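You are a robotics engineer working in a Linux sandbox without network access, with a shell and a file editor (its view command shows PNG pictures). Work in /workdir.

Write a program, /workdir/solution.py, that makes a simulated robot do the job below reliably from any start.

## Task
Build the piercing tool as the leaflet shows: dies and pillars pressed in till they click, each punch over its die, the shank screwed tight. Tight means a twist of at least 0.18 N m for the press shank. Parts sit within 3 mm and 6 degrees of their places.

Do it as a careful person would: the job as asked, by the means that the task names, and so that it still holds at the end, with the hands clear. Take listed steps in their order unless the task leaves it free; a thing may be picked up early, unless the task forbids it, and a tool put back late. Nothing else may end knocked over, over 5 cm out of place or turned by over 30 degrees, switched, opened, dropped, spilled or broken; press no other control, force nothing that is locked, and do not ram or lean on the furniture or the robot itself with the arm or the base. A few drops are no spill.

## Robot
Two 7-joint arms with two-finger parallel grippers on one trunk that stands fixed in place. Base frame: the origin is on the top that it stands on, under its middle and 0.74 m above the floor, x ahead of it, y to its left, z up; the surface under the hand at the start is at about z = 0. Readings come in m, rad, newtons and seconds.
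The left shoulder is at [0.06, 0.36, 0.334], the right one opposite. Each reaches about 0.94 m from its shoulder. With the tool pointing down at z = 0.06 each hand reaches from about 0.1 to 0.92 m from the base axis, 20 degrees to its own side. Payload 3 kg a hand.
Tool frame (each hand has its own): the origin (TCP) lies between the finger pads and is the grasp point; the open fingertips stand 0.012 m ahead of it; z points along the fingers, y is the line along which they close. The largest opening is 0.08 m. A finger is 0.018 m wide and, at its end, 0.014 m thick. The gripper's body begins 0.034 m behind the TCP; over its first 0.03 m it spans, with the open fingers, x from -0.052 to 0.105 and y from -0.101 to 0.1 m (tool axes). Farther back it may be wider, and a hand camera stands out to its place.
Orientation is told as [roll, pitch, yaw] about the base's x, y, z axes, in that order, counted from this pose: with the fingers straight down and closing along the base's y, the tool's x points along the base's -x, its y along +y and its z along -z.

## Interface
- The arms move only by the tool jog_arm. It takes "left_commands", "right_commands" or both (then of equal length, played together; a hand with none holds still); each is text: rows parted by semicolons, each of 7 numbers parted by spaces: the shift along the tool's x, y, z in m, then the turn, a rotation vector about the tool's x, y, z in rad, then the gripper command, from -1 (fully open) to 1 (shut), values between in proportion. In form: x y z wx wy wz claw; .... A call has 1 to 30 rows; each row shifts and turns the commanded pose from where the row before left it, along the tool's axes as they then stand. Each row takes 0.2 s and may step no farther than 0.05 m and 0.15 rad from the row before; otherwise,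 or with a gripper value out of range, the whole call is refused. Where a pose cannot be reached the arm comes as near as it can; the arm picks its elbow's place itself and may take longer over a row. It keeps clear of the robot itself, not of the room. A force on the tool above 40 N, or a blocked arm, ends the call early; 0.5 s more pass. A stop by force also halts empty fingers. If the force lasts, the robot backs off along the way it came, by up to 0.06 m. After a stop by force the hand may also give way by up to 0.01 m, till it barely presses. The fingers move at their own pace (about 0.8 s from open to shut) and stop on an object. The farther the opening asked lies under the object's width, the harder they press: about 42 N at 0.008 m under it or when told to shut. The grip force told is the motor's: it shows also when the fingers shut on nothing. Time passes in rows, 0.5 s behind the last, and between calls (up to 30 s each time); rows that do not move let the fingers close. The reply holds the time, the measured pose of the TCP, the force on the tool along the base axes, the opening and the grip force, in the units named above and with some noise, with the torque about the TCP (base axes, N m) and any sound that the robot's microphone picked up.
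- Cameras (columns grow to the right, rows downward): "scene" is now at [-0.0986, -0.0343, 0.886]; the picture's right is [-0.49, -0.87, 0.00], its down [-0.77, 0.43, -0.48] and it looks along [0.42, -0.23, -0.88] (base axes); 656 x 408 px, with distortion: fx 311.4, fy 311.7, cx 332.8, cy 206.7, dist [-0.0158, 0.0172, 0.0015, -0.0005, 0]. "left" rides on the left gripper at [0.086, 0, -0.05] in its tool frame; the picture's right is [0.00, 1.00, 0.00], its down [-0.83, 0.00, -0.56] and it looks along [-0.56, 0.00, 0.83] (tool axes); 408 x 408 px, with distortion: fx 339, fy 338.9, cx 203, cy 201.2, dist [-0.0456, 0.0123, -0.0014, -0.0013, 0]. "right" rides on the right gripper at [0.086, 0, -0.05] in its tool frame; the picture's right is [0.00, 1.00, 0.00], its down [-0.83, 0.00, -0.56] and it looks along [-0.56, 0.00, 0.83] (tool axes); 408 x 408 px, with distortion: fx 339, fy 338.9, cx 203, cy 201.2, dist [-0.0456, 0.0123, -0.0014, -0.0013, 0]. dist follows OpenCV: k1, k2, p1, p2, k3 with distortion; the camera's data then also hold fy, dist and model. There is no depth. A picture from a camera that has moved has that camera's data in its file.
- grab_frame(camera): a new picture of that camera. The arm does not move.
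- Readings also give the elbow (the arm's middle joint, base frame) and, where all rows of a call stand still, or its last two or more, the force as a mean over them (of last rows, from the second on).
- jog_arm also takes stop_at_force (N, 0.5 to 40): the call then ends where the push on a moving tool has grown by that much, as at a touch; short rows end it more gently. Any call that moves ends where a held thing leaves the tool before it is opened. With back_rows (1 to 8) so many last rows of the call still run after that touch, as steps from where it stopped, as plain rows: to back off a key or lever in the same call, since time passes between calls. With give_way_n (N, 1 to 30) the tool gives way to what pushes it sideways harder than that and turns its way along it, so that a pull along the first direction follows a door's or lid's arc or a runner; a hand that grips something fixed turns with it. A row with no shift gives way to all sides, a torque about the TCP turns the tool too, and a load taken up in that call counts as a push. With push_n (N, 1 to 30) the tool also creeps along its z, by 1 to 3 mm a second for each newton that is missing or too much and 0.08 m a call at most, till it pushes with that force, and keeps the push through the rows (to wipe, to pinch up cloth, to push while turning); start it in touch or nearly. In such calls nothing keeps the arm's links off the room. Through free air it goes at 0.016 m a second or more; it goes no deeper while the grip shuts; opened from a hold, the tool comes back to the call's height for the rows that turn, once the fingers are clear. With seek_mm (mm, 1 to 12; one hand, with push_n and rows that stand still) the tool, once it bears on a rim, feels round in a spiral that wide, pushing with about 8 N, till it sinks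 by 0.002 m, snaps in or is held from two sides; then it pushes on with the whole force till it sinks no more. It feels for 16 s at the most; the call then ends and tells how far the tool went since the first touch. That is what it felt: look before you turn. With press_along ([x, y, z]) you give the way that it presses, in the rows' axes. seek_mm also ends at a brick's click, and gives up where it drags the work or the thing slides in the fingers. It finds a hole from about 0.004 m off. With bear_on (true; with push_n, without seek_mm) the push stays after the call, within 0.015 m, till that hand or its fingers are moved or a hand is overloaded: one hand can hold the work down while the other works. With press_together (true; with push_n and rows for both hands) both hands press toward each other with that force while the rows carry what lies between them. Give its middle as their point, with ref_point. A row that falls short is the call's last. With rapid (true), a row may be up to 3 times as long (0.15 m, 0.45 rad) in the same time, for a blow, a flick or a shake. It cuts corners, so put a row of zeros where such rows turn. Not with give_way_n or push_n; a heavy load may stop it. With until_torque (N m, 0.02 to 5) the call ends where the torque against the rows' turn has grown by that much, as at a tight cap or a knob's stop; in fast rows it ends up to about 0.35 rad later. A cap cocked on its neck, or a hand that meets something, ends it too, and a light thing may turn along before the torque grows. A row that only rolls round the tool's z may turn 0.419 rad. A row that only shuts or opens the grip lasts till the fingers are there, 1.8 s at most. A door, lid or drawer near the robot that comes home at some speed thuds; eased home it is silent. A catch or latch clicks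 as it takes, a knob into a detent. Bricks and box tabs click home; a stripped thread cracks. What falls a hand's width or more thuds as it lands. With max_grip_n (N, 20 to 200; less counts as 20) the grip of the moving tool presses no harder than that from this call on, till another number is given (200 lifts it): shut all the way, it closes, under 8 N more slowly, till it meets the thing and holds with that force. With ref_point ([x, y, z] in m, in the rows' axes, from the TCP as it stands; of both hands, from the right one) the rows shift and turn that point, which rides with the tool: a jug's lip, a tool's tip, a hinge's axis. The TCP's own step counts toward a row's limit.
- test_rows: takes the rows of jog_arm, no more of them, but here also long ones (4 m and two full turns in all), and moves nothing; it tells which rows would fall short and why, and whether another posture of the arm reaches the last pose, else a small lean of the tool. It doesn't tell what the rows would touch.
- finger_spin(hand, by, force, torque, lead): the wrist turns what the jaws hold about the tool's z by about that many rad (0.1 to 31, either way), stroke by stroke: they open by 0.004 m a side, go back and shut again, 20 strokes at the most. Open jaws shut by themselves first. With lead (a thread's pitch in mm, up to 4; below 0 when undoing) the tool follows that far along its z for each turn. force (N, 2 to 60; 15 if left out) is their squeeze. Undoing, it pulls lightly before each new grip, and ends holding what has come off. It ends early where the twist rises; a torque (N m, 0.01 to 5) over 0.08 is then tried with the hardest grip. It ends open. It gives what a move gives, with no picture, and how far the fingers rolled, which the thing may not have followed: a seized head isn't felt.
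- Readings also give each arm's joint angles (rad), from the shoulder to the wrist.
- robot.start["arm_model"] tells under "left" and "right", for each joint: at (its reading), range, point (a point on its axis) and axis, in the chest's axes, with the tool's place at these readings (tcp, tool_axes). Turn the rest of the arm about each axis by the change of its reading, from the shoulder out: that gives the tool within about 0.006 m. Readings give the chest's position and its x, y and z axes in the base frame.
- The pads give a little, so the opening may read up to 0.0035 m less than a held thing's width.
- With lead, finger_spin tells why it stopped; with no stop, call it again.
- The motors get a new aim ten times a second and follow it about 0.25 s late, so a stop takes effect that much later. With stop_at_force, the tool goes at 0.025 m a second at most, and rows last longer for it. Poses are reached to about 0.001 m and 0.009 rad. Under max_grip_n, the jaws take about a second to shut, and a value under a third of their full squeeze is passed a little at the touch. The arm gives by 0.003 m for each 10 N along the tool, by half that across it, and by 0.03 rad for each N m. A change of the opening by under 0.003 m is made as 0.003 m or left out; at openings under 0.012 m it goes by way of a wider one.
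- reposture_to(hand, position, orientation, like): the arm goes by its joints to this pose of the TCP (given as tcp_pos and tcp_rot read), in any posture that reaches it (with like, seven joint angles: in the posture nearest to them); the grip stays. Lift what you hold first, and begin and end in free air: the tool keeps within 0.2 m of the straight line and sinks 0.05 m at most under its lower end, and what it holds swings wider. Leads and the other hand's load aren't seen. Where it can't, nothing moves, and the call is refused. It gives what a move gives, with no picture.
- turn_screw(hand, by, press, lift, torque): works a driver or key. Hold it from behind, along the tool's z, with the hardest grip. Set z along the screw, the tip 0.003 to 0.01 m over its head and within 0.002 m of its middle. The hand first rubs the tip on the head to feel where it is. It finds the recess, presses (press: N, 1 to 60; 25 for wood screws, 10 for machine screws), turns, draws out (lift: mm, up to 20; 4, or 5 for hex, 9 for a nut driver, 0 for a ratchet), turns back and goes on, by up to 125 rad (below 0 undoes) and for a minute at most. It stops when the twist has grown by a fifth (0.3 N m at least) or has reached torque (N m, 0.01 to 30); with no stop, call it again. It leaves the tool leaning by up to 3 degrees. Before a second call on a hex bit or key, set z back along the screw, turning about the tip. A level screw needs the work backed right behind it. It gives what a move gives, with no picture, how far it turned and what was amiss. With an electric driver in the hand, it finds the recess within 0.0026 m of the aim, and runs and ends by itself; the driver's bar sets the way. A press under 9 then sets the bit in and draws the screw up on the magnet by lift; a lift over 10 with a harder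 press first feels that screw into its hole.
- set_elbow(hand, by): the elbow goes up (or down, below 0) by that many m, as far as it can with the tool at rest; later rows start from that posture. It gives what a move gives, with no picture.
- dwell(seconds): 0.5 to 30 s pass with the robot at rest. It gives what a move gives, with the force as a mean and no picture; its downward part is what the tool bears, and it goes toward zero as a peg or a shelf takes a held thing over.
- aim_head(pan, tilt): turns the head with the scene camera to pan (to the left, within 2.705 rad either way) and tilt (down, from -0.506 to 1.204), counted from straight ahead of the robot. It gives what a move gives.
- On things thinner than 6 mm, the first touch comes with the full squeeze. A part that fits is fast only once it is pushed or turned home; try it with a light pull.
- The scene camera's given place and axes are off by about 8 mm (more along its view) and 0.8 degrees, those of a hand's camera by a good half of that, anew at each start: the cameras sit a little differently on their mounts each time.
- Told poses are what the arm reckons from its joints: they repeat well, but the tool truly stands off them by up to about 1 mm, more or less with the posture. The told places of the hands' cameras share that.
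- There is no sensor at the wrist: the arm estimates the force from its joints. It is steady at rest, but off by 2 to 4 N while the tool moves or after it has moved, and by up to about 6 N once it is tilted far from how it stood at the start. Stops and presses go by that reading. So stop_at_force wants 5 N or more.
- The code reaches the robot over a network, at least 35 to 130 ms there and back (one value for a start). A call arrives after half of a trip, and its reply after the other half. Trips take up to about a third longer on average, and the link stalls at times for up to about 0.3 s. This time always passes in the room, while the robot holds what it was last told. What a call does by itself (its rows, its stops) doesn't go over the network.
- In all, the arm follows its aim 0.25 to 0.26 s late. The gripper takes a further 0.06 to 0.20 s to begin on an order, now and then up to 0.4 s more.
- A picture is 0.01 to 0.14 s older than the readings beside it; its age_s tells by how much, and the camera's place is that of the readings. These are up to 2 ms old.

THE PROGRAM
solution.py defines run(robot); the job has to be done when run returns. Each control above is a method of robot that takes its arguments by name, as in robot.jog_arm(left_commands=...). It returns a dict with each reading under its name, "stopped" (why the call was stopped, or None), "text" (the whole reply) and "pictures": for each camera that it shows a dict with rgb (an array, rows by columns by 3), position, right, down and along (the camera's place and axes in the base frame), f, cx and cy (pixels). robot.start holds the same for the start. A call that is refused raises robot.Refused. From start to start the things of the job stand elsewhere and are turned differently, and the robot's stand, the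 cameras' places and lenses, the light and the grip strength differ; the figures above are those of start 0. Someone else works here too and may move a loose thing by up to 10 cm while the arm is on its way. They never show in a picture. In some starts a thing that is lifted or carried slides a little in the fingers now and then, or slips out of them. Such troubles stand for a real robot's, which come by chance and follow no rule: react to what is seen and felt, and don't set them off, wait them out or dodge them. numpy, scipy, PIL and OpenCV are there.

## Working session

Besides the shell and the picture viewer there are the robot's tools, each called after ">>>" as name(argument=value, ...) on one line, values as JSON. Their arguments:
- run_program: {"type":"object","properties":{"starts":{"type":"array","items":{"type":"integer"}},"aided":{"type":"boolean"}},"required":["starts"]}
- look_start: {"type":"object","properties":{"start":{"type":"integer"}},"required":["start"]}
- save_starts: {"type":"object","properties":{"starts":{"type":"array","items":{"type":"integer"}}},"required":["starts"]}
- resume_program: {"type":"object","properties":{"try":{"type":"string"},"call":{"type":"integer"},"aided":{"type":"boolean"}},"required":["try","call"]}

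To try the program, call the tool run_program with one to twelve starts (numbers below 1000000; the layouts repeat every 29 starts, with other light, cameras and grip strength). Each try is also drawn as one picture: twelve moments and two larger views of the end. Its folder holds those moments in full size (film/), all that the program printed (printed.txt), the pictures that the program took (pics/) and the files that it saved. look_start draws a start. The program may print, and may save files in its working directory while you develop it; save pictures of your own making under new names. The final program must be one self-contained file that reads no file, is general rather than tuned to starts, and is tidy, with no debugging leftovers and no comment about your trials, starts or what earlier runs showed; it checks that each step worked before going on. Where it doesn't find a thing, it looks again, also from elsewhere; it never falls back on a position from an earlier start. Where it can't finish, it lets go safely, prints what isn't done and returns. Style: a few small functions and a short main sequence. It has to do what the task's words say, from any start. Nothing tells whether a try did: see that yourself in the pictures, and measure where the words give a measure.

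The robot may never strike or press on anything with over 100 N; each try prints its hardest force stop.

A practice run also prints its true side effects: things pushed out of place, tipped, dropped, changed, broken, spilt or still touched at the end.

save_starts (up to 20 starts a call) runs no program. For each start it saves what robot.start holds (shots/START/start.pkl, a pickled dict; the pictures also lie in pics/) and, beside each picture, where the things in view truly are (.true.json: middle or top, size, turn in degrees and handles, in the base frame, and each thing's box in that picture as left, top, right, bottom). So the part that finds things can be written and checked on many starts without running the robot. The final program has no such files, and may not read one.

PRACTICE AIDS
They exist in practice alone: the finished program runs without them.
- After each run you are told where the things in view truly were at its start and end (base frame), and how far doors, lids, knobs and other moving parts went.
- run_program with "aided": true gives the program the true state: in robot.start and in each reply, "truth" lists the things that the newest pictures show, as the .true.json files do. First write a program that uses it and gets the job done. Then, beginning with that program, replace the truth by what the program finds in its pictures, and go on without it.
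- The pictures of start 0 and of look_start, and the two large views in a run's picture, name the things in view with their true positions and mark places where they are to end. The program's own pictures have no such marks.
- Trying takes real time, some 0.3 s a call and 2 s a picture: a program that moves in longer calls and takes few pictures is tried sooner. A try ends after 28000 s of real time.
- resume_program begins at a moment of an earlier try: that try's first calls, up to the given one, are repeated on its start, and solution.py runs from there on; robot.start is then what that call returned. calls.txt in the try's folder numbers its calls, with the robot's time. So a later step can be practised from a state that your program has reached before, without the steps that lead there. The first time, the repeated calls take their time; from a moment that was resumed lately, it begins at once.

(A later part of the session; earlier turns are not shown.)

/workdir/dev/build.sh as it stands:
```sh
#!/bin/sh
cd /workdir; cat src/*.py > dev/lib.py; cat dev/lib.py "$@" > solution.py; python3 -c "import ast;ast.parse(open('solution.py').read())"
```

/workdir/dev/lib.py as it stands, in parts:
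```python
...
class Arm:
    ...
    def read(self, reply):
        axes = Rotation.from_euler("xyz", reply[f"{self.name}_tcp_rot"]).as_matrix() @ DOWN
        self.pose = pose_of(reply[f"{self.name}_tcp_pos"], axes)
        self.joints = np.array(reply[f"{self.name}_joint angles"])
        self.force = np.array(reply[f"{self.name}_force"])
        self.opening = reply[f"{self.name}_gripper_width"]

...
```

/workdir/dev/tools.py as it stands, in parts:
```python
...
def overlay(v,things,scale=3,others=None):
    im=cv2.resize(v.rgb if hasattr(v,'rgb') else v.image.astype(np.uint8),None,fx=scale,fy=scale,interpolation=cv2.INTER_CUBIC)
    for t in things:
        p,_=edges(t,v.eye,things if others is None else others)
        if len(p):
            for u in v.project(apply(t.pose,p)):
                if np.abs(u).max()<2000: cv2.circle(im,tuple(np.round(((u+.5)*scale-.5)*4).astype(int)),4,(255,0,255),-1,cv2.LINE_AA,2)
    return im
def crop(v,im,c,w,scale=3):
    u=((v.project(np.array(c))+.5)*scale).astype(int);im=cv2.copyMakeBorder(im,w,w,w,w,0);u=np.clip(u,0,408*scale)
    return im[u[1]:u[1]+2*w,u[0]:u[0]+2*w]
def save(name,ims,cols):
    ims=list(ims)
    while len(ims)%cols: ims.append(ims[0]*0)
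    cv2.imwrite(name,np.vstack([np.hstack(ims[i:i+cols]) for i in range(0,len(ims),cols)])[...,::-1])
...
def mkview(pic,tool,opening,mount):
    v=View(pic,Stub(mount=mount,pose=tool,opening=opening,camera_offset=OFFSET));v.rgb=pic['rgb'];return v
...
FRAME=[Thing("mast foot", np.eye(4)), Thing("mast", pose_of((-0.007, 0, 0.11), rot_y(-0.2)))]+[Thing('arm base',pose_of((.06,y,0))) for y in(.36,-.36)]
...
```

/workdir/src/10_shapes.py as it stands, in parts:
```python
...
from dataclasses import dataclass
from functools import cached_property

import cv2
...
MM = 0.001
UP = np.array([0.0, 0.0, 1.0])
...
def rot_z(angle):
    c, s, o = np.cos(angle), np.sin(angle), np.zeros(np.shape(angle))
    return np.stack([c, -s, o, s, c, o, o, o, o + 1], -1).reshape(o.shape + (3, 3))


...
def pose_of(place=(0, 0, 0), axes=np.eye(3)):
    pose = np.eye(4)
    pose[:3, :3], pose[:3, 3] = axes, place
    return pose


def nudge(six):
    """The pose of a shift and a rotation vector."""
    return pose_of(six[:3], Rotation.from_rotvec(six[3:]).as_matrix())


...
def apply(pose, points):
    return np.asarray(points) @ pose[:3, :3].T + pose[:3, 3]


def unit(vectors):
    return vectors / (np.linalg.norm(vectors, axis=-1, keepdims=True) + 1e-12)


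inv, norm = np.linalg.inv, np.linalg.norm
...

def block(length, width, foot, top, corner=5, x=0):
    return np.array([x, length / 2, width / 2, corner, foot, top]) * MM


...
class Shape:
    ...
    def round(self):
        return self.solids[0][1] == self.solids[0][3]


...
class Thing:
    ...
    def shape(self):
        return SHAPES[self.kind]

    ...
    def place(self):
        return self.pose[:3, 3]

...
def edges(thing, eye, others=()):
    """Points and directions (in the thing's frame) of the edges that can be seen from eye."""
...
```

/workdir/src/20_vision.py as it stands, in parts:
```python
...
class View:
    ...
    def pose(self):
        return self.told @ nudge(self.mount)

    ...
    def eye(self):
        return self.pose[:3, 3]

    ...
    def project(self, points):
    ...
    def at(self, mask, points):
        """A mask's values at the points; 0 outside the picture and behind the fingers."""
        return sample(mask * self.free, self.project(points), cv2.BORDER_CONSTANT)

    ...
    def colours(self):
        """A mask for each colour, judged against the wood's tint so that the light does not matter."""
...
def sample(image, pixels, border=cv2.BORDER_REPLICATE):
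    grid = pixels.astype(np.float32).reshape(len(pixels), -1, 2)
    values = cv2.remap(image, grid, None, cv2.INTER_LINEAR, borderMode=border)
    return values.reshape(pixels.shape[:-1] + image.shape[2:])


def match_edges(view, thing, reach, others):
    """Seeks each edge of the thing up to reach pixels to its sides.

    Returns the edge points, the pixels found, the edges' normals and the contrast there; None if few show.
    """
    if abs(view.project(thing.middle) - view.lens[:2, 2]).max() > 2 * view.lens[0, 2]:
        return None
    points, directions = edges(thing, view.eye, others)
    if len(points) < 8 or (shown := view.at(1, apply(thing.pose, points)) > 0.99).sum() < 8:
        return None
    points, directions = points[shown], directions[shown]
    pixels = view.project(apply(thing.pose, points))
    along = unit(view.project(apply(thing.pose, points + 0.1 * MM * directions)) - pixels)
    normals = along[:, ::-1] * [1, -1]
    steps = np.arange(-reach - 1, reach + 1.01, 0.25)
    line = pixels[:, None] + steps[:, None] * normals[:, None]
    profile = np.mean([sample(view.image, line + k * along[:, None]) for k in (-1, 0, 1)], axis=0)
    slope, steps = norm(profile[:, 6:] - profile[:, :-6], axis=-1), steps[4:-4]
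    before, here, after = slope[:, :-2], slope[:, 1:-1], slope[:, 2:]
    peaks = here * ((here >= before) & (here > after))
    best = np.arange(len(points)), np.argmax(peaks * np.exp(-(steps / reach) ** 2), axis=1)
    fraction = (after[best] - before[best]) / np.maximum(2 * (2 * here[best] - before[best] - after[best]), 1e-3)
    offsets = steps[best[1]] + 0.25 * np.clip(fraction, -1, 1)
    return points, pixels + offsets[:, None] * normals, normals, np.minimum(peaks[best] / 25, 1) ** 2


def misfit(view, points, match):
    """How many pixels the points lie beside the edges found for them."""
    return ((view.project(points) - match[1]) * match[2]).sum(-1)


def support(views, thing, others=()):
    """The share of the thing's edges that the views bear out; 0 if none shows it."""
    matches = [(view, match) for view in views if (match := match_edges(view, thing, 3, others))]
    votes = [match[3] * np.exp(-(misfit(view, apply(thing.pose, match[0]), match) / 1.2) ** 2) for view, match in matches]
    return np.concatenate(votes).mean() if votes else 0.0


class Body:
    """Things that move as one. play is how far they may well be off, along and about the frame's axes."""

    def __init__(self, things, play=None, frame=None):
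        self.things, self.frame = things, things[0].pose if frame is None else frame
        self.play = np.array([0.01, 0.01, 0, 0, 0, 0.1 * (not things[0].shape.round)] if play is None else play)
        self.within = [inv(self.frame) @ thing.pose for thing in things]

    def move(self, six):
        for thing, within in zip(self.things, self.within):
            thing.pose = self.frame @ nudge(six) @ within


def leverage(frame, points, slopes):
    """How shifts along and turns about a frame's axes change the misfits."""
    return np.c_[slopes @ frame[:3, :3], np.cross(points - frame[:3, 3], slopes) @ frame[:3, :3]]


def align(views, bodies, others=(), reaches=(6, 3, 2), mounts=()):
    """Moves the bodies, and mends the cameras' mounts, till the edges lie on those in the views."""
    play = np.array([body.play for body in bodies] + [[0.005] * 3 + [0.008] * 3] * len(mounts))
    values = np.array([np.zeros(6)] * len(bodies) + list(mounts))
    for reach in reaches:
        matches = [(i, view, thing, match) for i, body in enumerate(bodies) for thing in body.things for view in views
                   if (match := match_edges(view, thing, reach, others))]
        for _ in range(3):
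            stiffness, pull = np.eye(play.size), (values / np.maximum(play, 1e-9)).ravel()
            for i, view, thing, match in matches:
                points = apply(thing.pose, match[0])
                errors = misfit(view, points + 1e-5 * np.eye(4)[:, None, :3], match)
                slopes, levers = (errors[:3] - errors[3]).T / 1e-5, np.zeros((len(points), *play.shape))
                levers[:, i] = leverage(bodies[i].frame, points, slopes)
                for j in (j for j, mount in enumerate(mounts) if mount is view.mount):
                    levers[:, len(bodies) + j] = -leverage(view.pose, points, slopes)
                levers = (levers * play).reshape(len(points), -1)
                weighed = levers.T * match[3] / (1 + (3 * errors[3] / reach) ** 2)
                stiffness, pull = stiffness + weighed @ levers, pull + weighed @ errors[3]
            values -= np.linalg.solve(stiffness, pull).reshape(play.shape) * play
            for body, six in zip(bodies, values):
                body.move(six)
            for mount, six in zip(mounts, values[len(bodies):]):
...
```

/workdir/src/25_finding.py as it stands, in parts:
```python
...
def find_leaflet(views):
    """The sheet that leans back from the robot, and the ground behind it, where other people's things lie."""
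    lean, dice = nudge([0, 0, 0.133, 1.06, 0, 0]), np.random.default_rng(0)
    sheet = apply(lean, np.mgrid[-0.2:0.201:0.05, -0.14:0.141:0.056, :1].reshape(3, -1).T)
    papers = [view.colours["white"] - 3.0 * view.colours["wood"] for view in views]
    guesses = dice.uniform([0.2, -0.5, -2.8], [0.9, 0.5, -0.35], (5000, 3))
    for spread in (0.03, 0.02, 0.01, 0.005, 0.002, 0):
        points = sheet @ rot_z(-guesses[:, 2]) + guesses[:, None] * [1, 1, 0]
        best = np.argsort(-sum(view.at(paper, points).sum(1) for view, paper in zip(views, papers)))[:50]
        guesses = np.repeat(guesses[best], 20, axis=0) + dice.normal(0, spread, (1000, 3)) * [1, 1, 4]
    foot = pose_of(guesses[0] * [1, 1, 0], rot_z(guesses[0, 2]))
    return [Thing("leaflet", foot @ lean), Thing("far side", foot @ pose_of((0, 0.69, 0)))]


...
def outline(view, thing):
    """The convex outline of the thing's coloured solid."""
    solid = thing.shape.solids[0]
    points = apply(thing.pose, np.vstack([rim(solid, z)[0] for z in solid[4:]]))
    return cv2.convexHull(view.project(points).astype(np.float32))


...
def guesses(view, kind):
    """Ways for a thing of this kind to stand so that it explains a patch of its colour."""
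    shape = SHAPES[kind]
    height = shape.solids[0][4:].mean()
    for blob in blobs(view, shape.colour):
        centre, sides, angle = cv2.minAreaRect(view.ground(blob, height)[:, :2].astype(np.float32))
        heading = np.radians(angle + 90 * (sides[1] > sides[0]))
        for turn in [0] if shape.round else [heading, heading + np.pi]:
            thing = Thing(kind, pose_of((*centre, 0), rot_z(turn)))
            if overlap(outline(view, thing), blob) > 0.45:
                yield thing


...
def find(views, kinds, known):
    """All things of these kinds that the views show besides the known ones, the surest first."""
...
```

View /workdir/tmp/a.png

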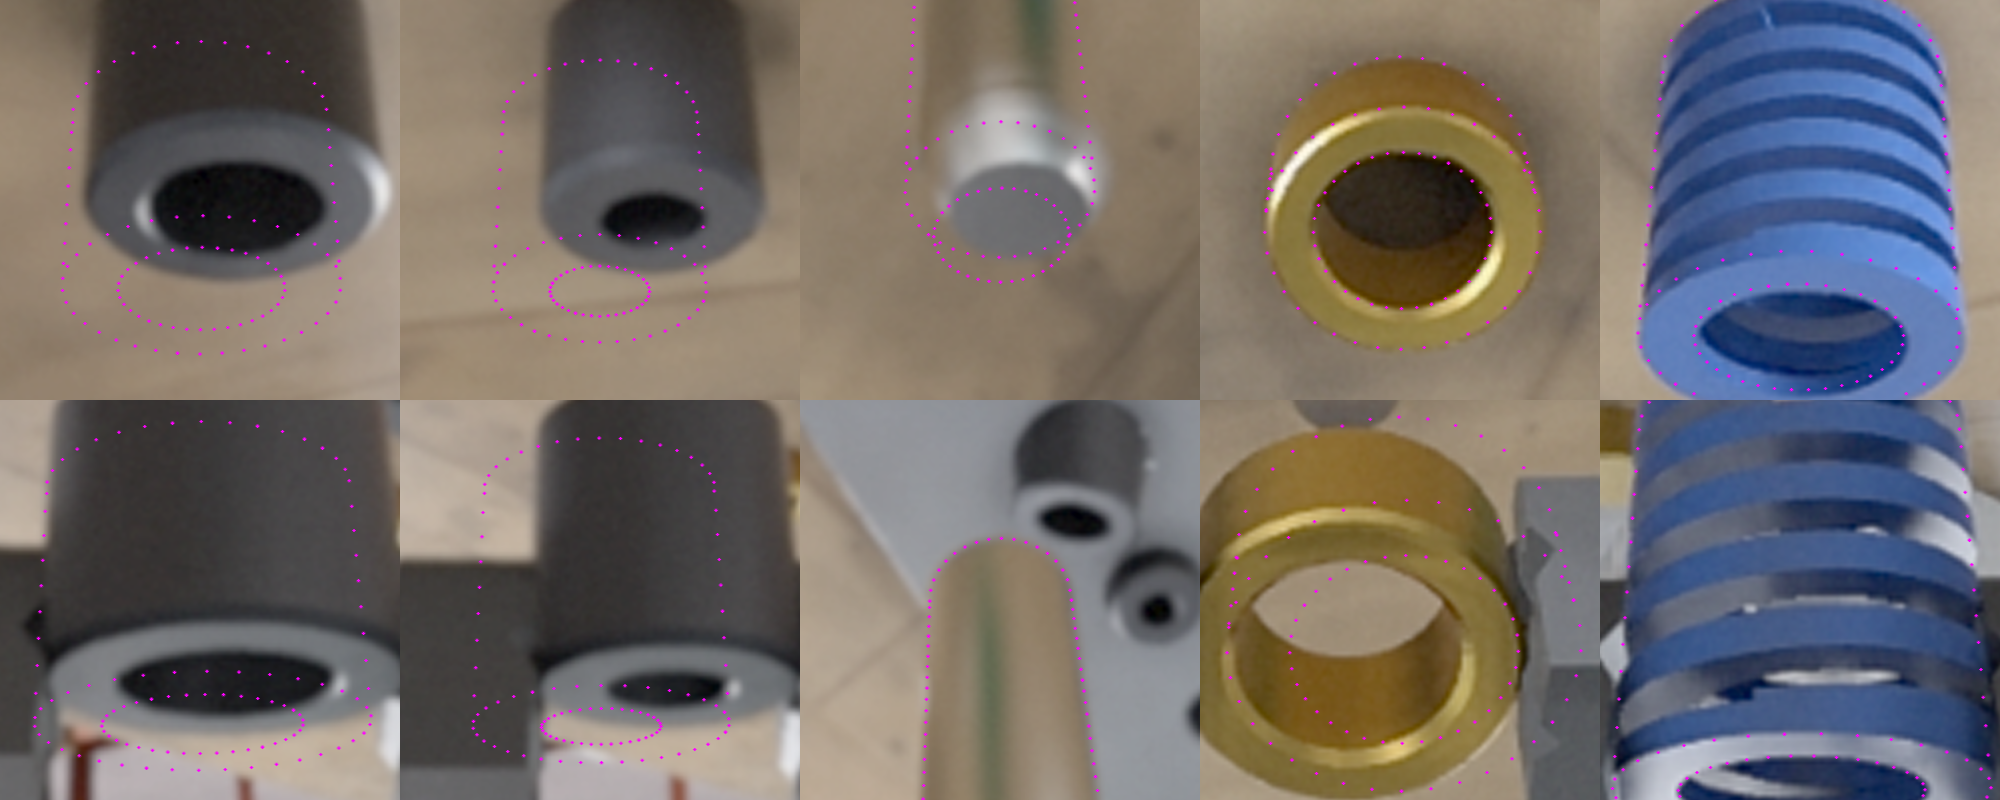

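```bash
cd /workdir; python3 - <<'E'
s=open('src/20_vision.py').read()
a=s.index("def match_edges"); b=s.index("    steps = np.arange(-reach")
s=s[:a]+'''def shown_edges(view, thing, others):
    """Points (in the thing's frame) of the edges that the view shows, and the edges' normals in the picture."""
    if abs(view.project(thing.middle) - view.lens[:2, 2]).max() < 2 * view.lens[0, 2]:
        points, directions = edges(thing, view.eye, others)
        if len(points):
            shown = view.at(1, apply(thing.pose, points)) > 0.99
            ends = view.project(apply(thing.pose, [points[shown], (points + 0.1 * MM * directions)[shown]]))
            return points[shown], unit(ends[1] - ends[0])[:, ::-1] * [1, -1]
    return np.zeros((0, 3)), np.zeros((0, 2))


def match_edges(view, thing, reach, others):
    """Seeks each edge of the thing up to reach pixels to its sides.

    Returns the edge points, the pixels found, the edges' normals and their weights; None if few show.
    """
    points, normals = shown_edges(view, thing, others)
    if len(points) < 8:
        return None
    pixels, along = view.project(apply(thing.pose, points)), normals[:, ::-1] * [1, -1]
'''+s[b:]
a=s.index("class Body")
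s=s[:a]+'''class Body:
    """Things that move as one. play is how far they may well be off, along and about the frame's axes."""

    def __init__(self, things, play=None, frame=None):
        self.things, self.frame = things, things[0].pose if frame is None else frame
        self.play = np.array([0.006, 0.006, 0, 0, 0, 0.05 * (not things[0].shape.round)] if play is None else play)
        self.within, self.shift = [inv(self.frame) @ thing.pose for thing in things], np.zeros(6)

    def move(self, shift):
        self.shift[:] = shift
        for thing, within in zip(self.things, self.within):
            thing.pose = self.frame @ nudge(shift) @ within


def evolve(tries, score, jitters):
    """The best of many tries, bred on over a few ever finer rounds."""
    dice = np.random.default_rng(0)
    for number, jitter in enumerate([*jitters, 0]):
        best = tries[np.argsort(-score(tries, number))[:40]]
        tries = np.vstack([best, np.repeat(best, 15, axis=0) + dice.normal(0, 1, (600, best.shape[1])) * jitter])
    return tries[0]


def seek(view, body, others=()):
    """Moves the body, within its play, to where the view shows most of its edges."""
    def score(tries, number):
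        moved = points @ Rotation.from_rotvec(-tries[:, 3:]).as_matrix() + tries[:, None, :3]
        pixels, across = view.project(apply(body.frame, moved)), normals * (4, 3, 2, 1)[number]
        contrast = norm(sample(view.image, pixels + across) - sample(view.image, pixels - across), axis=-1)
        return np.tanh(contrast / 30).mean(1) - 0.004 * ((tries / (body.play + 1e-9)) ** 2).sum(1)

    shown = [shown_edges(view, thing, others) for thing in body.things]
    points = np.vstack([apply(within, each[0]) for within, each in zip(body.within, shown)])
    normals = np.vstack([each[1] for each in shown])
    if len(points) >= 8:
        tries = np.random.default_rng(0).normal(0, 1, (2000, 6)) * np.linspace(0, 1.6, 2000)[:, None] * body.play
        body.move(evolve(tries, score, np.outer([0.2, 0.1, 0.04], body.play)))


def leverage(frame, points, slopes):
    """How shifts along and turns about a frame's axes change the misfits."""
    return np.c_[slopes @ frame[:3, :3], np.cross(points - frame[:3, 3], slopes) @ frame[:3, :3]]


def improve(matches, bodies, mounts, scale):
    """One robust least-squares step on the bodies and the cameras' mounts. Misfits over scale pixels count little."""
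    play = np.array([body.play for body in bodies] + [[0.005] * 3 + [0.008] * 3] * len(mounts))
    values = np.array([body.shift for body in bodies] + list(mounts))
    stiffness, pull = np.eye(play.size), (values / (play + 1e-9)).ravel()
    for i, view, thing, match in matches:
        points = apply(thing.pose, match[0])
        errors = misfit(view, points + 1e-5 * np.eye(4)[:, None, :3], match)
        slopes, levers = (errors[:3] - errors[3]).T / 1e-5, np.zeros((len(points), *play.shape))
        levers[:, i] = leverage(bodies[i].frame, points, slopes)
        for j in (j for j, mount in enumerate(mounts) if mount is view.mount):
            levers[:, len(bodies) + j] = -leverage(view.pose, points, slopes)
        levers = (levers * play).reshape(len(points), -1)
        weighed = levers.T * match[3] / (1 + (errors[3] / scale) ** 2)
        stiffness, pull = stiffness + weighed @ levers, pull + weighed @ errors[3]
    values -= np.linalg.solve(stiffness, pull).reshape(play.shape) * play
    for body, shift in zip(bodies, values):
        body.move(shift)
    for mount, shift in zip(mounts, values[len(bodies):]):
        mount[:] = shift


def align(views, bodies, others=(), reaches=(5, 3, 2), mounts=()):
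    """Moves the bodies, and mends the cameras' mounts, till the edges lie on those in the views."""
    for reach in reaches:
        matches = [(i, view, thing, match) for i, body in enumerate(bodies) for thing in body.things for view in views
                   if (match := match_edges(view, thing, reach, others))]
        for _ in range(3):
            improve(matches, bodies, mounts, reach / 3)


def spot(view, body, others=()):
    """Finds a body near where it is thought to be, and tells how well its first thing shows there."""
    seek(view, body, others)
    align([view], [body], others, (3, 2))
    return support([view], body.things[0], others)


def calibrate(views, things, others):
    """Finds how the cameras truly sit on the hands, from things that several views show."""
    mounts, matches = list({id(view.mount): view.mount for view in views}.values()), []
    for view, (i, thing) in product(views, enumerate(things)):
        twin, rest = Thing(thing.kind, thing.pose), [each for each in others if each is not thing]
        if spot(view, Body([twin], [0.01, 0.01, 0.004, 0, 0, 0.03]), rest) > 0.4:
            matches.append((i, view, thing, match_edges(view, twin, 2, rest)))
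    bodies = [Body([thing]) for thing in things]
    for scale in (30, 15, 8, 4, 2):
        improve(matches, bodies, mounts, scale)
    align(views, bodies, others, (4, 2), mounts)


'''
open('src/20_vision.py','w').write(s)
s=open('src/10_shapes.py').read()
s=s.replace("from functools import cached_property","from functools import cached_property\nfrom itertools import product")
open('src/10_shapes.py','w').write(s)
s=open('src/25_finding.py').read()
a=s.index("    lean, dice ="); b=s.index("    return [Thing(\"leaflet\"")
s=s[:a]+'''    def score(tries, _):
        points = sheet @ rot_z(-tries[:, 2]) + tries[:, None] * [1, 1, 0]
        return sum(view.at(view.colours["white"] - 3.0 * view.colours["wood"], points).sum(1) for view in views)

    lean = nudge([0, 0, 0.133, 1.06, 0, 0])
    sheet = apply(lean, np.mgrid[-0.2:0.201:0.05, -0.14:0.141:0.056, :1].reshape(3, -1).T)
    tries = np.random.default_rng(0).uniform([0.2, -0.5, -2.8], [0.9, 0.5, -0.35], (5000, 3))
    x, y, heading = evolve(tries, score, np.outer([0.03, 0.02, 0.01, 0.005, 0.002], [1, 1, 4]))
    foot = pose_of((x, y, 0), rot_z(heading))
'''+s[b:]
open('src/25_finding.py','w').write(s)
E
sh dev/build.sh; cat > tmp/c8.py <<'E'
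import sys;sys.path.insert(0,'dev')
from tools import *
np.set_printoptions(suppress=True,linewidth=200)
LOG=pickle.load(open('runs/008_start9/log.pkl','rb'))
M={'left':np.zeros(6),'right':np.zeros(6)}
V=[mkview(e['pic'],e['tool'],e['opening'],M[e['h']]) for e in LOG]
for h,k in(('left','shoe'),('right','punch plate')):
    C=[v for v,e in zip(V,LOG) if e['tag']=='cal' and e['h']==h][::-1]
    F=find(C[:1],[k],FRAME);t0=time.time()
    calibrate(C,F,FRAME)
    print(h,(M[h]*1e3).round(1),F[0].place.round(4),np.round([support([v],F[0]) for v in C],2),time.time()-t0)
E
cat > tmp/t.py <<'E'
exec(open('tmp/c8.py').read())
ims=[]
for i in(8,14,20,38,56):
    kind=LOG[i]['tag'][:-5];v=V[i]
    part=[Thing(k,p.copy()) for k,p in LOG[i]['things'] if k==kind];part=min(part,key=lambda t:norm(t.place-v.tool[:3,3]))
    s=[spot(V[j],Body([part])) for j in(i-2,i-1)];G=inv(v.tool)@part.pose;print(kind,np.round(s,2),G[:3,3]*1e3);G[1,3]=0
    for j in(i-1,i+1):
        v=V[j]
        if j>i: part.pose=v.tool@G;b=Body([part],[.002,.0005,.001,0,.1,0],v.tool);print('  ',spot(v,b),(b.shift*1e3).round(1))
        v.rgb=(255*(v.rgb/255.)**.6).astype(np.uint8)
        c=part.place if kind=='pillar' and j>i else apply(part.pose,UP*.09) if kind=='pillar' else part.middle
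        ims.append(crop(v,overlay(v,[part],4),c,200,4))
save('tmp/a.png',ims[::2]+ims[1::2],5)
E
python3 tmp/t.py
```

```text
left [-4.4  5.8  4.6 -3.5  0.2  0.5] [ 0.341  -0.2338  0.    ] [0.59 0.58 0.69 0.67 0.56 0.55] 1.4450690746307373
right [-1.1  3.3 -2.1 -1.2 -2.7  0.2] [ 0.5156 -0.335   0.    ] [0.84 0.74 0.78 0.75 0.76 0.75] 1.7174293994903564
large die [0.58 0.6 ] [ 6.85044932 -0.05239775 21.85132417]
   0.7373721805633445 [ 0.3 -0.1 -2.   0.  15.5  0. ]
small die [0.45 0.63] [ 7.08930436 -0.04213069 21.88222222]
   0.7562604006913668 [ 0.3 -0.2 -1.6  0.  32.3  0. ]
pillar [0.27 0.25] [ 0.52241888  0.27002236 80.80029043]
   0.5687286806391353 [-0.  -0.1 -1.   0.   3.1  0. ]
collar [0.8  0.64] [-8.15681424  4.33638511 15.38652625]
   0.8040943066077818 [ -0.7   0.1   0.3   0.  -18.8   0. ]
spring [0.88 0.66] [ 7.5437401 -1.8884474 25.9270613]
   0.8697746108231615 [ 1.4  0.1 -1.5  0.   4.1  0. ]
```

View /workdir/tmp/a.png

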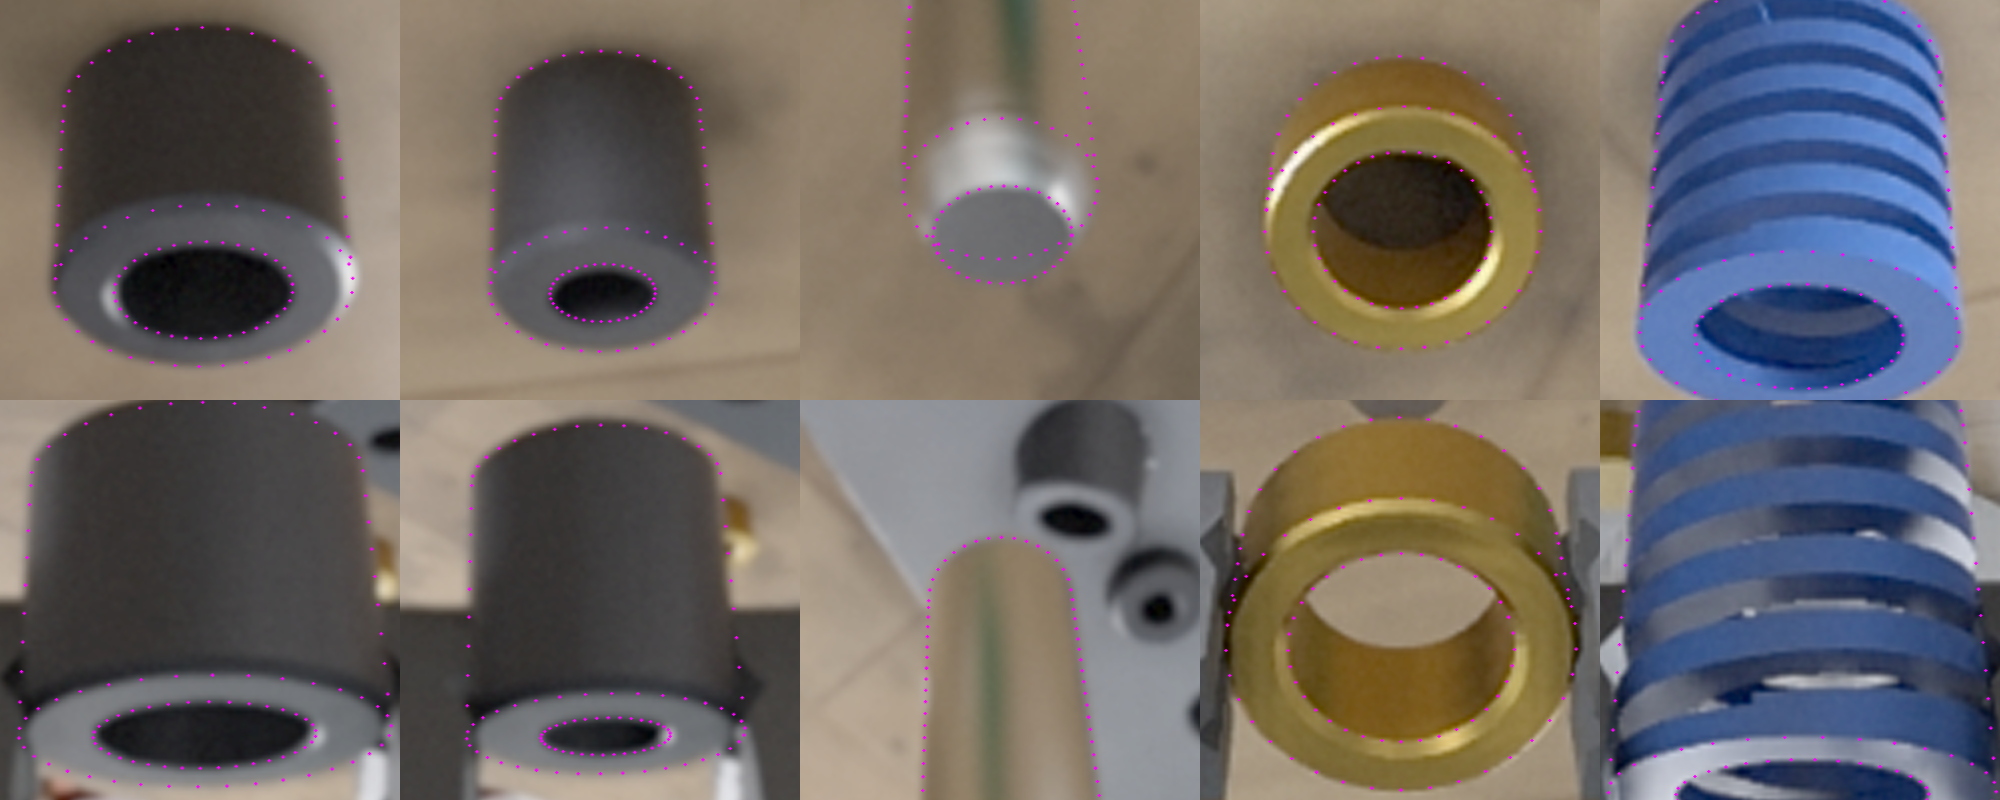

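```bash
cd /workdir; python3 - <<'E'
s=open('src/10_shapes.py').read()
a=s.index("def block(")
s=s[:a]+'''def block(length, width, foot, top, corner=5, x=0, bevel=0):
    return np.array([x, length / 2, width / 2, corner, bevel, foot, top]) * MM


def rod(diameter, foot, top, bevel=0, x=0):
    return block(diameter, diameter, foot, top, diameter / 2, x, bevel)


@dataclass
class Shape:
    """Upright blocks and rods. The first has the colour, and the holes (x, diameter), which go through or not."""
    colour: str
    solids: list
    holes: tuple = ()
    through: bool = True

    @property
    def height(self):
        return max(solid[6] for solid in self.solids)

    @property
    def round(self):
        return self.solids[0][1] == self.solids[0][3]


SHAPES = {
    "shoe": Shape("grey", [block(150, 84, 0, 20, bevel=1)], ((-52, 16.8), (-16, 24.8), (16, 18.8), (52, 16.8)), False),
    "holder": Shape("green", [block(208, 56, 0, 24, bevel=1)], ((-78, 18), (-26, 18), (26, 16), (78, 10)), False),
    "stripper": Shape("grey", [block(134, 40, 0, 10, bevel=1)], ((-52, 17.6), (-16, 15.6), (16, 9.6), (52, 17.6))),
    "punch plate": Shape("orange", [block(138, 50, 0, 16, bevel=1), rod(8, 16, 36, 0.5)],
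                         ((-52, 17.2), (-16, 14.8), (16, 8.8), (52, 17.2))),
    "large die": Shape("grey", [rod(24, 0, 19, 1)], ((0, 14.4),)),
    "small die": Shape("grey", [rod(18, 0, 19, 1)], ((0, 8.4),)),
    "pillar": Shape("grey", [rod(16, 0, 90, 1), rod(11, 94, 94)]),
    "collar": Shape("gold", [rod(26, 0, 12, 1)], ((0, 16.8),)),
    "spring": Shape("blue", [rod(26, 0, 28)], ((0, 17),)),
    "large punch": Shape("gold", [rod(20, 52, 62, 0.5), rod(14, 0, 52)]),
    "small punch": Shape("gold", [rod(16, 52, 62, 0.5), rod(8, 0, 52)]),
    "shank": Shape("grey", [rod(49.5, 0.5, 6), rod(25, 6, 36, 1.5)]),
    "leaflet": Shape("grey", [block(420, 297, -2, 0, corner=1)]),
    "far side": Shape("grey", [block(1200, 1200, 0, 270)]),
    "arm base": Shape("grey", [rod(140, 0, 140), block(130, 130, 0, 100, 30, -60), block(150, 190, 0, 30, 30, -80)]),
    "mast foot": Shape("grey", [rod(100, 0, 100), block(180, 50, 85, 125, 10, -12)]),
    "mast": Shape("grey", [block(50, 40, 0, 900)]),
}


@dataclass(eq=False)
class Thing:
    kind: str
    pose: np.ndarray

    @property
    def shape(self):
        return SHAPES[self.kind]

    @property
    def place(self):
        return self.pose[:3, 3]

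    @property
    def middle(self):
        return apply(self.pose, UP * self.shape.height / 2)

    def distance(self, points, hollow=False):
        """Signed distance of points from the thing's surface, with its holes open if hollow."""
        x, y, z = np.moveaxis(apply(inv(self.pose), points), -1, 0)
        nearest = np.inf
        for centre, half_x, half_y, corner, bevel, foot, top in self.shape.solids:
            flat = corner_distance(abs(x - centre) - half_x + corner, abs(y) - half_y + corner) - corner
            for hole_x, diameter in self.shape.holes if hollow else ():
                flat = np.maximum(flat, diameter / 2 * MM - np.hypot(x - hole_x * MM, y))
            tall = np.maximum(foot - z, z - top)
            nearest = np.minimum(nearest, np.maximum(corner_distance(flat, tall), (flat + tall + bevel) / np.sqrt(2)))
        return nearest


def corner_distance(a, b):
    return np.hypot(np.maximum(a, 0), np.maximum(b, 0)) + np.minimum(np.maximum(a, b), 0)


def rim(solid, z, inset=0):
    """Points round a solid at one height, and the rim's direction at each."""
    centre, (half_x, half_y, corner) = solid[0], solid[1:4] - inset
    if half_x == corner:
        turn = rot_z(np.arange(36) * np.pi / 18)
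        return turn[:, :, 0] * corner + [centre, 0, z], turn[:, :, 1]
    xs, ys = np.linspace(-1, 1, 24) * (half_x - corner), np.linspace(-1, 1, 12) * (half_y - corner)
    points = [(x, s * half_y, z) for x in xs for s in (1, -1)] + [(s * half_x, y, z) for y in ys for s in (1, -1)]
    return np.array(points) + [centre, 0, 0], np.repeat(np.eye(3)[:2], [48, 24], axis=0)


@cache
def rims(kind):
    """All rims of a kind of thing: on both sides of each bevel, outside and in the holes."""
    def levels(solid, ends):
        bevel, foot, top = solid[4:]
        return {(top, bevel), (top - bevel, 0)} | ({(foot, bevel), (foot + bevel, 0)} if ends else set())

    shape = SHAPES[kind]
    found = [rim(solid, z, inset) for solid in shape.solids for z, inset in levels(solid, True)]
    return found + [rim(rod(diameter, 0, 0, x=x), z, -inset) for x, diameter in shape.holes
                    for z, inset in levels(shape.solids[0], shape.through)]


def edges(thing, eye, others=()):
    """Points and directions (in the thing's frame) of the edges that can be seen from eye."""
    local_eye, found = apply(inv(thing.pose), eye), list(rims(thing.kind))
    for centre, radius, _, corner, _, foot, top in thing.shape.solids:
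        x, y = local_eye[0] - centre, local_eye[1]
        if radius == corner and np.hypot(x, y) > 1.5 * radius:
            heights = np.arange(foot + 2 * MM, top - MM, 2 * MM)[:, None]
            for side in (1, -1):
                outward = rot_z(np.arctan2(y, x) + side * np.arccos(radius / np.hypot(x, y)))[:, 0]
                found.append((outward * radius + [centre, 0, 0] + heights * UP, UP + 0 * heights))
    points, directions = (np.vstack(column) for column in zip(*found))
    world = apply(thing.pose, points)
    sight = world[:, None] + unit(eye - world)[:, None] * np.geomspace(MM, 0.2, 32)[:, None]
    near = [each for each in others if each is not thing and each.distance(sight[::8, ::4]).min() < 0.04]
    seen = np.all([each.distance(sight, hollow=True).min(1) > -0.05 * MM for each in (thing, *near)], axis=0)
    return points[seen], directions[seen]


'''
s=s.replace("import cached_property","import cache, cached_property")
open('src/10_shapes.py','w').write(s)
s=open('src/25_finding.py').read()
s=s.replace("solid[4:]","solid[5:]").replace("solids[0][4:]","solids[0][5:]")
open('src/25_finding.py','w').write(s)
E
sh dev/build.sh; cat > tmp/t.py <<'E'
exec(open('tmp/c8.py').read())
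def scan(kind,items,play):
    sh=SHAPES[kind];c0=sh.solids[0][4];h0=sh.holes
    def ev():
        rims.cache_clear();sc=[];sf=[]
        for v,P in items:
            t=Thing(kind,P);b=Body([t],play);align([v],[b],(),(3,2));m=match_edges(v,t,2,())
            e=misfit(v,apply(t.pose,m[0]),m);sc.append((m[3]*np.exp(-(e/.6)**2)).mean());sf.append(b.shift[2])
        return '%.3f/%.1f'%(np.mean(sc),np.mean(sf)*1e3)
    out={}
    for c in(0,.4,.6,.8,1,1.2,1.5): sh.solids[0][4]=c*MM;out[c]=ev()
    sh.solids[0][4]=max(out,key=out.get)*MM;print(kind,'bevel',out)
    for k in range(len(h0)):
        out={}
        for d in(-.8,-.4,0,.4,.8): sh.holes=tuple((x,D+d*(i==k)) for i,(x,D) in enumerate(h0));out[round(h0[k][1]+d,1)]=ev()[:5]
        print('   hole',out)
    sh.holes=h0;rims.cache_clear()
for i in(8,14,38,50,56):
    kind=LOG[i]['tag'][:-5];v=V[i];items=[]
    part=[Thing(k,p.copy()) for k,p in LOG[i]['things'] if k==kind];part=min(part,key=lambda t:norm(t.place-v.tool[:3,3]))
    for j in(i-2,i-1): spot(V[j],Body([part]));items.append((V[j],part.pose.copy()))
    G=inv(v.tool)@part.pose;G[1,3]=0
    for j in(i,i+1):
        part.pose=V[j].tool@G;spot(V[j],Body([part],[.002,.0005,.0005,0,.02,.02],V[j].tool));items.append((V[j],part.pose.copy()))
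    scan(kind,items,[.002,.002,.002,.005,.005,.01])
items=[]
for j in(0,1,2,9,10):
    t=Thing('shoe',pose_of((.341,-.234,0),rot_z(np.radians(-58))));spot(V[j],Body([t]));items.append((V[j],t.pose))
scan('shoe',items,[.002,.002,.002,.005,.005,.01])
items=[]
for j in[j for j,e in enumerate(LOG) if e['tag']=='cal' and e['h']=='right'][:3]:
    t=Thing('punch plate',F[0].pose);spot(V[j],Body([t]));items.append((V[j],t.pose))
scan('punch plate',items,[.002,.002,.002,.005,.005,.01])
E
python3 tmp/t.py
```

```text
left [-4.1  5.7  6.1 -0.3 -0.6 -0.2] [ 0.3411 -0.2334  0.    ] [0.42 0.38 0.55 0.53 0.37 0.44] 2.643510580062866
right [-1.1  3.1 -0.7  0.9 -2.6 -0.3] [ 0.5156 -0.3349  0.    ] [0.57 0.58 0.56 0.53 0.59 0.55] 3.7451913356781006
large die bevel {0: '0.513/-1.9', 0.4: '0.359/-1.3', 0.6: '0.332/-1.0', 0.8: '0.313/-0.7', 1: '0.276/-0.3', 1.2: '0.232/0.1', 1.5: '0.175/0.4'}
   hole {13.6: '0.429', 14.0: '0.515', 14.4: '0.513', 14.8: '0.447', 15.2: '0.394'}
small die bevel {0: '0.438/-2.1', 0.4: '0.358/-1.4', 0.6: '0.299/-1.0', 0.8: '0.292/-0.6', 1: '0.268/-0.3', 1.2: '0.239/0.0', 1.5: '0.187/0.5'}
   hole {7.6: '0.421', 8.0: '0.484', 8.4: '0.438', 8.8: '0.357', 9.2: '0.326'}
collar bevel {0: '0.435/-2.0', 0.4: '0.397/-1.1', 0.6: '0.473/-0.6', 0.8: '0.498/-0.4', 1: '0.388/-0.2', 1.2: '0.312/0.2', 1.5: '0.284/0.5'}
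   hole {16.0: '0.393', 16.4: '0.498', 16.8: '0.498', 17.2: '0.419', 17.6: '0.354'}
stripper bevel {0: '0.215/-0.9', 0.4: '0.217/-0.6', 0.6: '0.227/-0.5', 0.8: '0.195/-0.4', 1: '0.166/-0.4', 1.2: '0.165/-0.2', 1.5: '0.166/0.0'}
   hole {16.8: '0.236', 17.2: '0.234', 17.6: '0.227', 18.0: '0.221', 18.4: '0.215'}
   hole {14.8: '0.229', 15.2: '0.232', 15.6: '0.227', 16.0: '0.218', 16.4: '0.211'}
   hole {8.8: '0.224', 9.2: '0.224', 9.6: '0.227', 10.0: '0.222', 10.4: '0.215'}
   hole {16.8: '0.225', 17.2: '0.226', 17.6: '0.227', 18.0: '0.221', 18.4: '0.221'}
spring bevel {0: '0.764/-0.2', 0.4: '0.448/0.5', 0.6: '0.360/0.7', 0.8: '0.337/0.6', 1: '0.372/0.5', 1.2: '0.312/0.3', 1.5: '0.269/-0.2'}
   hole {16.2: '0.648', 16.6: '0.758', 17: '0.764', 17.4: '0.643', 17.8: '0.541'}
shoe bevel {0: '0.372/-1.0', 0.4: '0.307/-0.5', 0.6: '0.295/-0.1', 0.8: '0.284/0.1', 1: '0.262/0.3', 1.2: '0.263/0.5', 1.5: '0.248/0.5'}
   hole {16.0: '0.432', 16.4: '0.399', 16.8: '0.372', 17.2: '0.350', 17.6: '0.341'}
   hole {24.0: '0.379', 24.4: '0.380', 24.8: '0.372', 25.2: '0.355', 25.6: '0.330'}
   hole {18.0: '0.389', 18.4: '0.385', 18.8: '0.372', 19.2: '0.354', 19.6: '0.335'}
   hole {16.0: '0.396', 16.4: '0.387', 16.8: '0.372', 17.2: '0.347', 17.6: '0.348'}
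punch plate bevel {0: '0.524/-1.4', 0.4: '0.431/-0.8', 0.6: '0.410/-0.6', 0.8: '0.409/-0.3', 1: '0.407/-0.2', 1.2: '0.399/-0.1', 1.5: '0.362/0.0'}
   hole {16.4: '0.532', 16.8: '0.541', 17.2: '0.524', 17.6: '0.503', 18.0: '0.486'}
   hole {14.0: '0.522', 14.4: '0.531', 14.8: '0.524', 15.2: '0.510', 15.6: '0.494'}
   hole {8.0: '0.540', 8.4: '0.546', 8.8: '0.524', 9.2: '0.502', 9.6: '0.483'}
   hole {16.4: '0.538', 16.8: '0.543', 17.2: '0.524', 17.6: '0.502', 18.0: '0.484'}
```

```bash
cd /workdir; python3 - <<'E'
s=open('src/10_shapes.py').read()
a=s.index("@cache\ndef rims")
s=s[:a]+'''@cache
def rims(kind):
    """Points, directions and roles of a kind's edges: 0 is sharp, 1 borders a bevel, 2 is a bevel's middle."""
    shape, found = SHAPES[kind], []
    walls = [(solid, 1, (1, -1)) for solid in shape.solids]
    walls += [(np.r_[rod(size, 0, 0, x=x)[:4], shape.solids[0][4:]], -1, (1, -1)[:1 + shape.through])
              for x, size in shape.holes]
    for solid, inward, ends in walls:
        bevel = solid[4]
        for end, (share, role) in product(ends, ((0, 1), (1, 1), (0.5, 2)) if bevel else ((0, 0),)):
            points, directions = rim(solid, solid[5 + (end > 0)] - end * bevel * share, inward * bevel * (1 - share))
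            found.append(np.c_[points, directions, np.full(len(points), role)])
    return np.vstack(found)


def edges(thing, eye, others=()):
    """Points, directions (in the thing's frame) and trustworthiness of the edges that can be seen from eye."""
    local_eye, found = apply(inv(thing.pose), eye), [rims(thing.kind)]
    for centre, radius, _, corner, _, foot, top in thing.shape.solids:
        x, y = local_eye[0] - centre, local_eye[1]
        if radius == corner and np.hypot(x, y) > 1.5 * radius:
            for side, z in product((1, -1), np.arange(foot + 2 * MM, top - MM, 2 * MM)):
                across = np.arctan2(y, x) + side * np.arccos(radius / np.hypot(x, y))
                found.append([centre + radius * np.cos(across), radius * np.sin(across), z, *UP, 0])
    found = np.vstack(found)
    world = apply(thing.pose, found[:, :3])
    toward = unit(eye - world)
    sight = world[:, None] + toward[:, None] * np.geomspace(0.5 * MM, 0.2, 34)[:, None]
    near = [each for each in others if each is not thing and each.distance(sight[::8, ::4]).min() < 0.04]
    seen = np.all([each.distance(sight, hollow=True).min(1) > -0.02 * MM for each in (thing, *near)], axis=0)
    skyline = thing.distance(world - 0.5 * MM * toward, hollow=True) > -0.02 * MM
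    found = found[seen & (skyline | (found[:, 6] != 1))]
    return found[:, :3], found[:, 3:6], np.where(found[:, 6] == 2, 0.15, 1)


'''
s=s.replace("bevel=1)","bevel=0.8)").replace("0, 19, 1)","0, 19, 0.8)").replace("0, 12, 1)","0, 12, 0.8)").replace("0, 90, 1)","0, 89.8, 0.8)")
open('src/10_shapes.py','w').write(s)
s=open('src/20_vision.py').read()
a=s.index("def shown_edges"); b=s.index("def match_edges")
s=s[:a]+'''def shown_edges(view, thing, others):
    """The edge points (in the thing's frame) that the view shows, their normals in the picture and their trust."""
    if abs(view.project(thing.middle) - view.lens[:2, 2]).max() < 2 * view.lens[0, 2]:
        points, directions, trust = edges(thing, view.eye, others)
        if len(points):
            shown = view.at(1, apply(thing.pose, points)) > 0.99
            ends = view.project(apply(thing.pose, [points[shown], (points + 0.1 * MM * directions)[shown]]))
            return points[shown], unit(ends[1] - ends[0])[:, ::-1] * [1, -1], trust[shown]
    return np.zeros((0, 3)), np.zeros((0, 2)), np.zeros(0)


'''+s[b:]
s=s.replace("points, normals = shown_edges","points, normals, trust = shown_edges").replace("np.minimum(peaks[best] / 25, 1) ** 2","np.minimum(peaks[best] / 25, 1) ** 2, trust")
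s=s.replace("the edges' normals and their weights; None if few show","the edges' normals, contrast and trust; None if few show")
s=s.replace("weighed = levers.T * match[3] /","weighed = levers.T * match[3] * match[4] /")
a=s.index("def support"); b=s.index("class Body")
s=s[:a]+'''def support(views, thing, others=()):
    """The share of the thing's edges that the views bear out; 0 if none shows it."""
    borne = shown = 0
    for view in views:
        if match := match_edges(view, thing, 3, others):
            errors = misfit(view, apply(thing.pose, match[0]), match)
            borne, shown = borne + match[4] @ (match[3] * np.exp(-(errors / 1.4) ** 2)), shown + match[4].sum()
    return borne / max(shown, 8)


'''+s[b:]
s=s.replace("return np.tanh(contrast / 30).mean(1) -","return np.tanh(contrast / 30) @ trust / trust.sum() -").replace("normals = np.vstack([each[1] for each in shown])","normals, trust = (np.concatenate([each[k] for each in shown]) for k in (1, 2))")
open('src/20_vision.py','w').write(s)
s=open('dev/tools.py').read()
s=s.replace("p,_=edges(t,v.eye,things if others is None else others)","p,_,w=edges(t,v.eye,things if others is None else others);p=p[w>.5]")
open('dev/tools.py','w').write(s)
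E
sh dev/build.sh; sed -i 's/sc.append((m\[3\]\*np.exp(-(e\/.6)\*\*2)).mean())/sc.append((m[3]*np.exp(-(e\/.6)**2))[m[4]>.5].mean())/; s/(0,.4,.6,.8,1,1.2,1.5)/(.2,.4,.6,.8,1,1.2,1.5)/' tmp/t.py; python3 tmp/t.py
```

```text
left [-4.3  4.7  5.4 -3.5  0.1 -0.3] [ 0.3407 -0.2337  0.    ] [0.6  0.72 0.67 0.68 0.6  0.52] 2.1450421810150146
right [-1.3  2.9 -1.1  0.  -2.1 -0. ] [ 0.5156 -0.335   0.    ] [0.75 0.69 0.67 0.68 0.71 0.69] 3.708528757095337
large die bevel {0.2: '0.570/-1.8', 0.4: '0.571/-1.4', 0.6: '0.542/-1.1', 0.8: '0.489/-0.8', 1: '0.435/-0.4', 1.2: '0.382/-0.1', 1.5: '0.330/0.2'}
   hole {13.6: '0.642', 14.0: '0.613', 14.4: '0.571', 14.8: '0.547', 15.2: '0.528'}
small die bevel {0.2: '0.506/-2.0', 0.4: '0.513/-1.5', 0.6: '0.509/-1.1', 0.8: '0.478/-0.7', 1: '0.437/-0.3', 1.2: '0.397/0.1', 1.5: '0.365/0.5'}
   hole {7.6: '0.580', 8.0: '0.557', 8.4: '0.513', 8.8: '0.492', 9.2: '0.467'}
collar bevel {0.2: '0.381/-1.2', 0.4: '0.411/-0.9', 0.6: '0.475/-0.5', 0.8: '0.488/-0.2', 1: '0.416/0.2', 1.2: '0.367/0.5', 1.5: '0.324/0.9'}
   hole {16.0: '0.320', 16.4: '0.438', 16.8: '0.488', 17.2: '0.429', 17.6: '0.380'}
stripper bevel {0.2: '0.308/-0.6', 0.4: '0.328/-0.4', 0.6: '0.319/-0.3', 0.8: '0.293/-0.1', 1: '0.278/0.0', 1.2: '0.265/0.1', 1.5: '0.259/0.3'}
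   hole {16.8: '0.328', 17.2: '0.333', 17.6: '0.328', 18.0: '0.318', 18.4: '0.306'}
   hole {14.8: '0.321', 15.2: '0.329', 15.6: '0.328', 16.0: '0.307', 16.4: '0.295'}
   hole {8.8: '0.295', 9.2: '0.312', 9.6: '0.328', 10.0: '0.323', 10.4: '0.311'}
   hole {16.8: '0.314', 17.2: '0.319', 17.6: '0.328', 18.0: '0.321', 18.4: '0.317'}
spring bevel {0.2: '0.739/0.3', 0.4: '0.642/0.5', 0.6: '0.581/0.7', 0.8: '0.577/0.7', 1: '0.551/0.7', 1.2: '0.543/0.9', 1.5: '0.501/0.9'}
   hole {16.2: '0.728', 16.6: '0.774', 17: '0.739', 17.4: '0.678', 17.8: '0.613'}
shoe bevel {0.2: '0.551/-0.1', 0.4: '0.547/0.0', 0.6: '0.547/0.2', 0.8: '0.542/0.4', 1: '0.539/0.6', 1.2: '0.537/0.8', 1.5: '0.524/1.0'}
   hole {16.0: '0.542', 16.4: '0.559', 16.8: '0.551', 17.2: '0.533', 17.6: '0.508'}
   hole {24.0: '0.518', 24.4: '0.545', 24.8: '0.551', 25.2: '0.541', 25.6: '0.511'}
   hole {18.0: '0.511', 18.4: '0.538', 18.8: '0.551', 19.2: '0.540', 19.6: '0.516'}
   hole {16.0: '0.545', 16.4: '0.558', 16.8: '0.551', 17.2: '0.532', 17.6: '0.502'}
punch plate bevel {0.2: '0.583/-0.7', 0.4: '0.588/-0.6', 0.6: '0.585/-0.4', 0.8: '0.579/-0.1', 1: '0.573/0.1', 1.2: '0.561/0.3', 1.5: '0.532/0.6'}
   hole {16.4: '0.551', 16.8: '0.582', 17.2: '0.588', 17.6: '0.572', 18.0: '0.546'}
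   hole {14.0: '0.551', 14.4: '0.573', 14.8: '0.588', 15.2: '0.584', 15.6: '0.569'}
   hole {8.0: '0.573', 8.4: '0.590', 8.8: '0.588', 9.2: '0.562', 9.6: '0.541'}
   hole {16.4: '0.570', 16.8: '0.588', 17.2: '0.588', 17.6: '0.570', 18.0: '0.548'}
```

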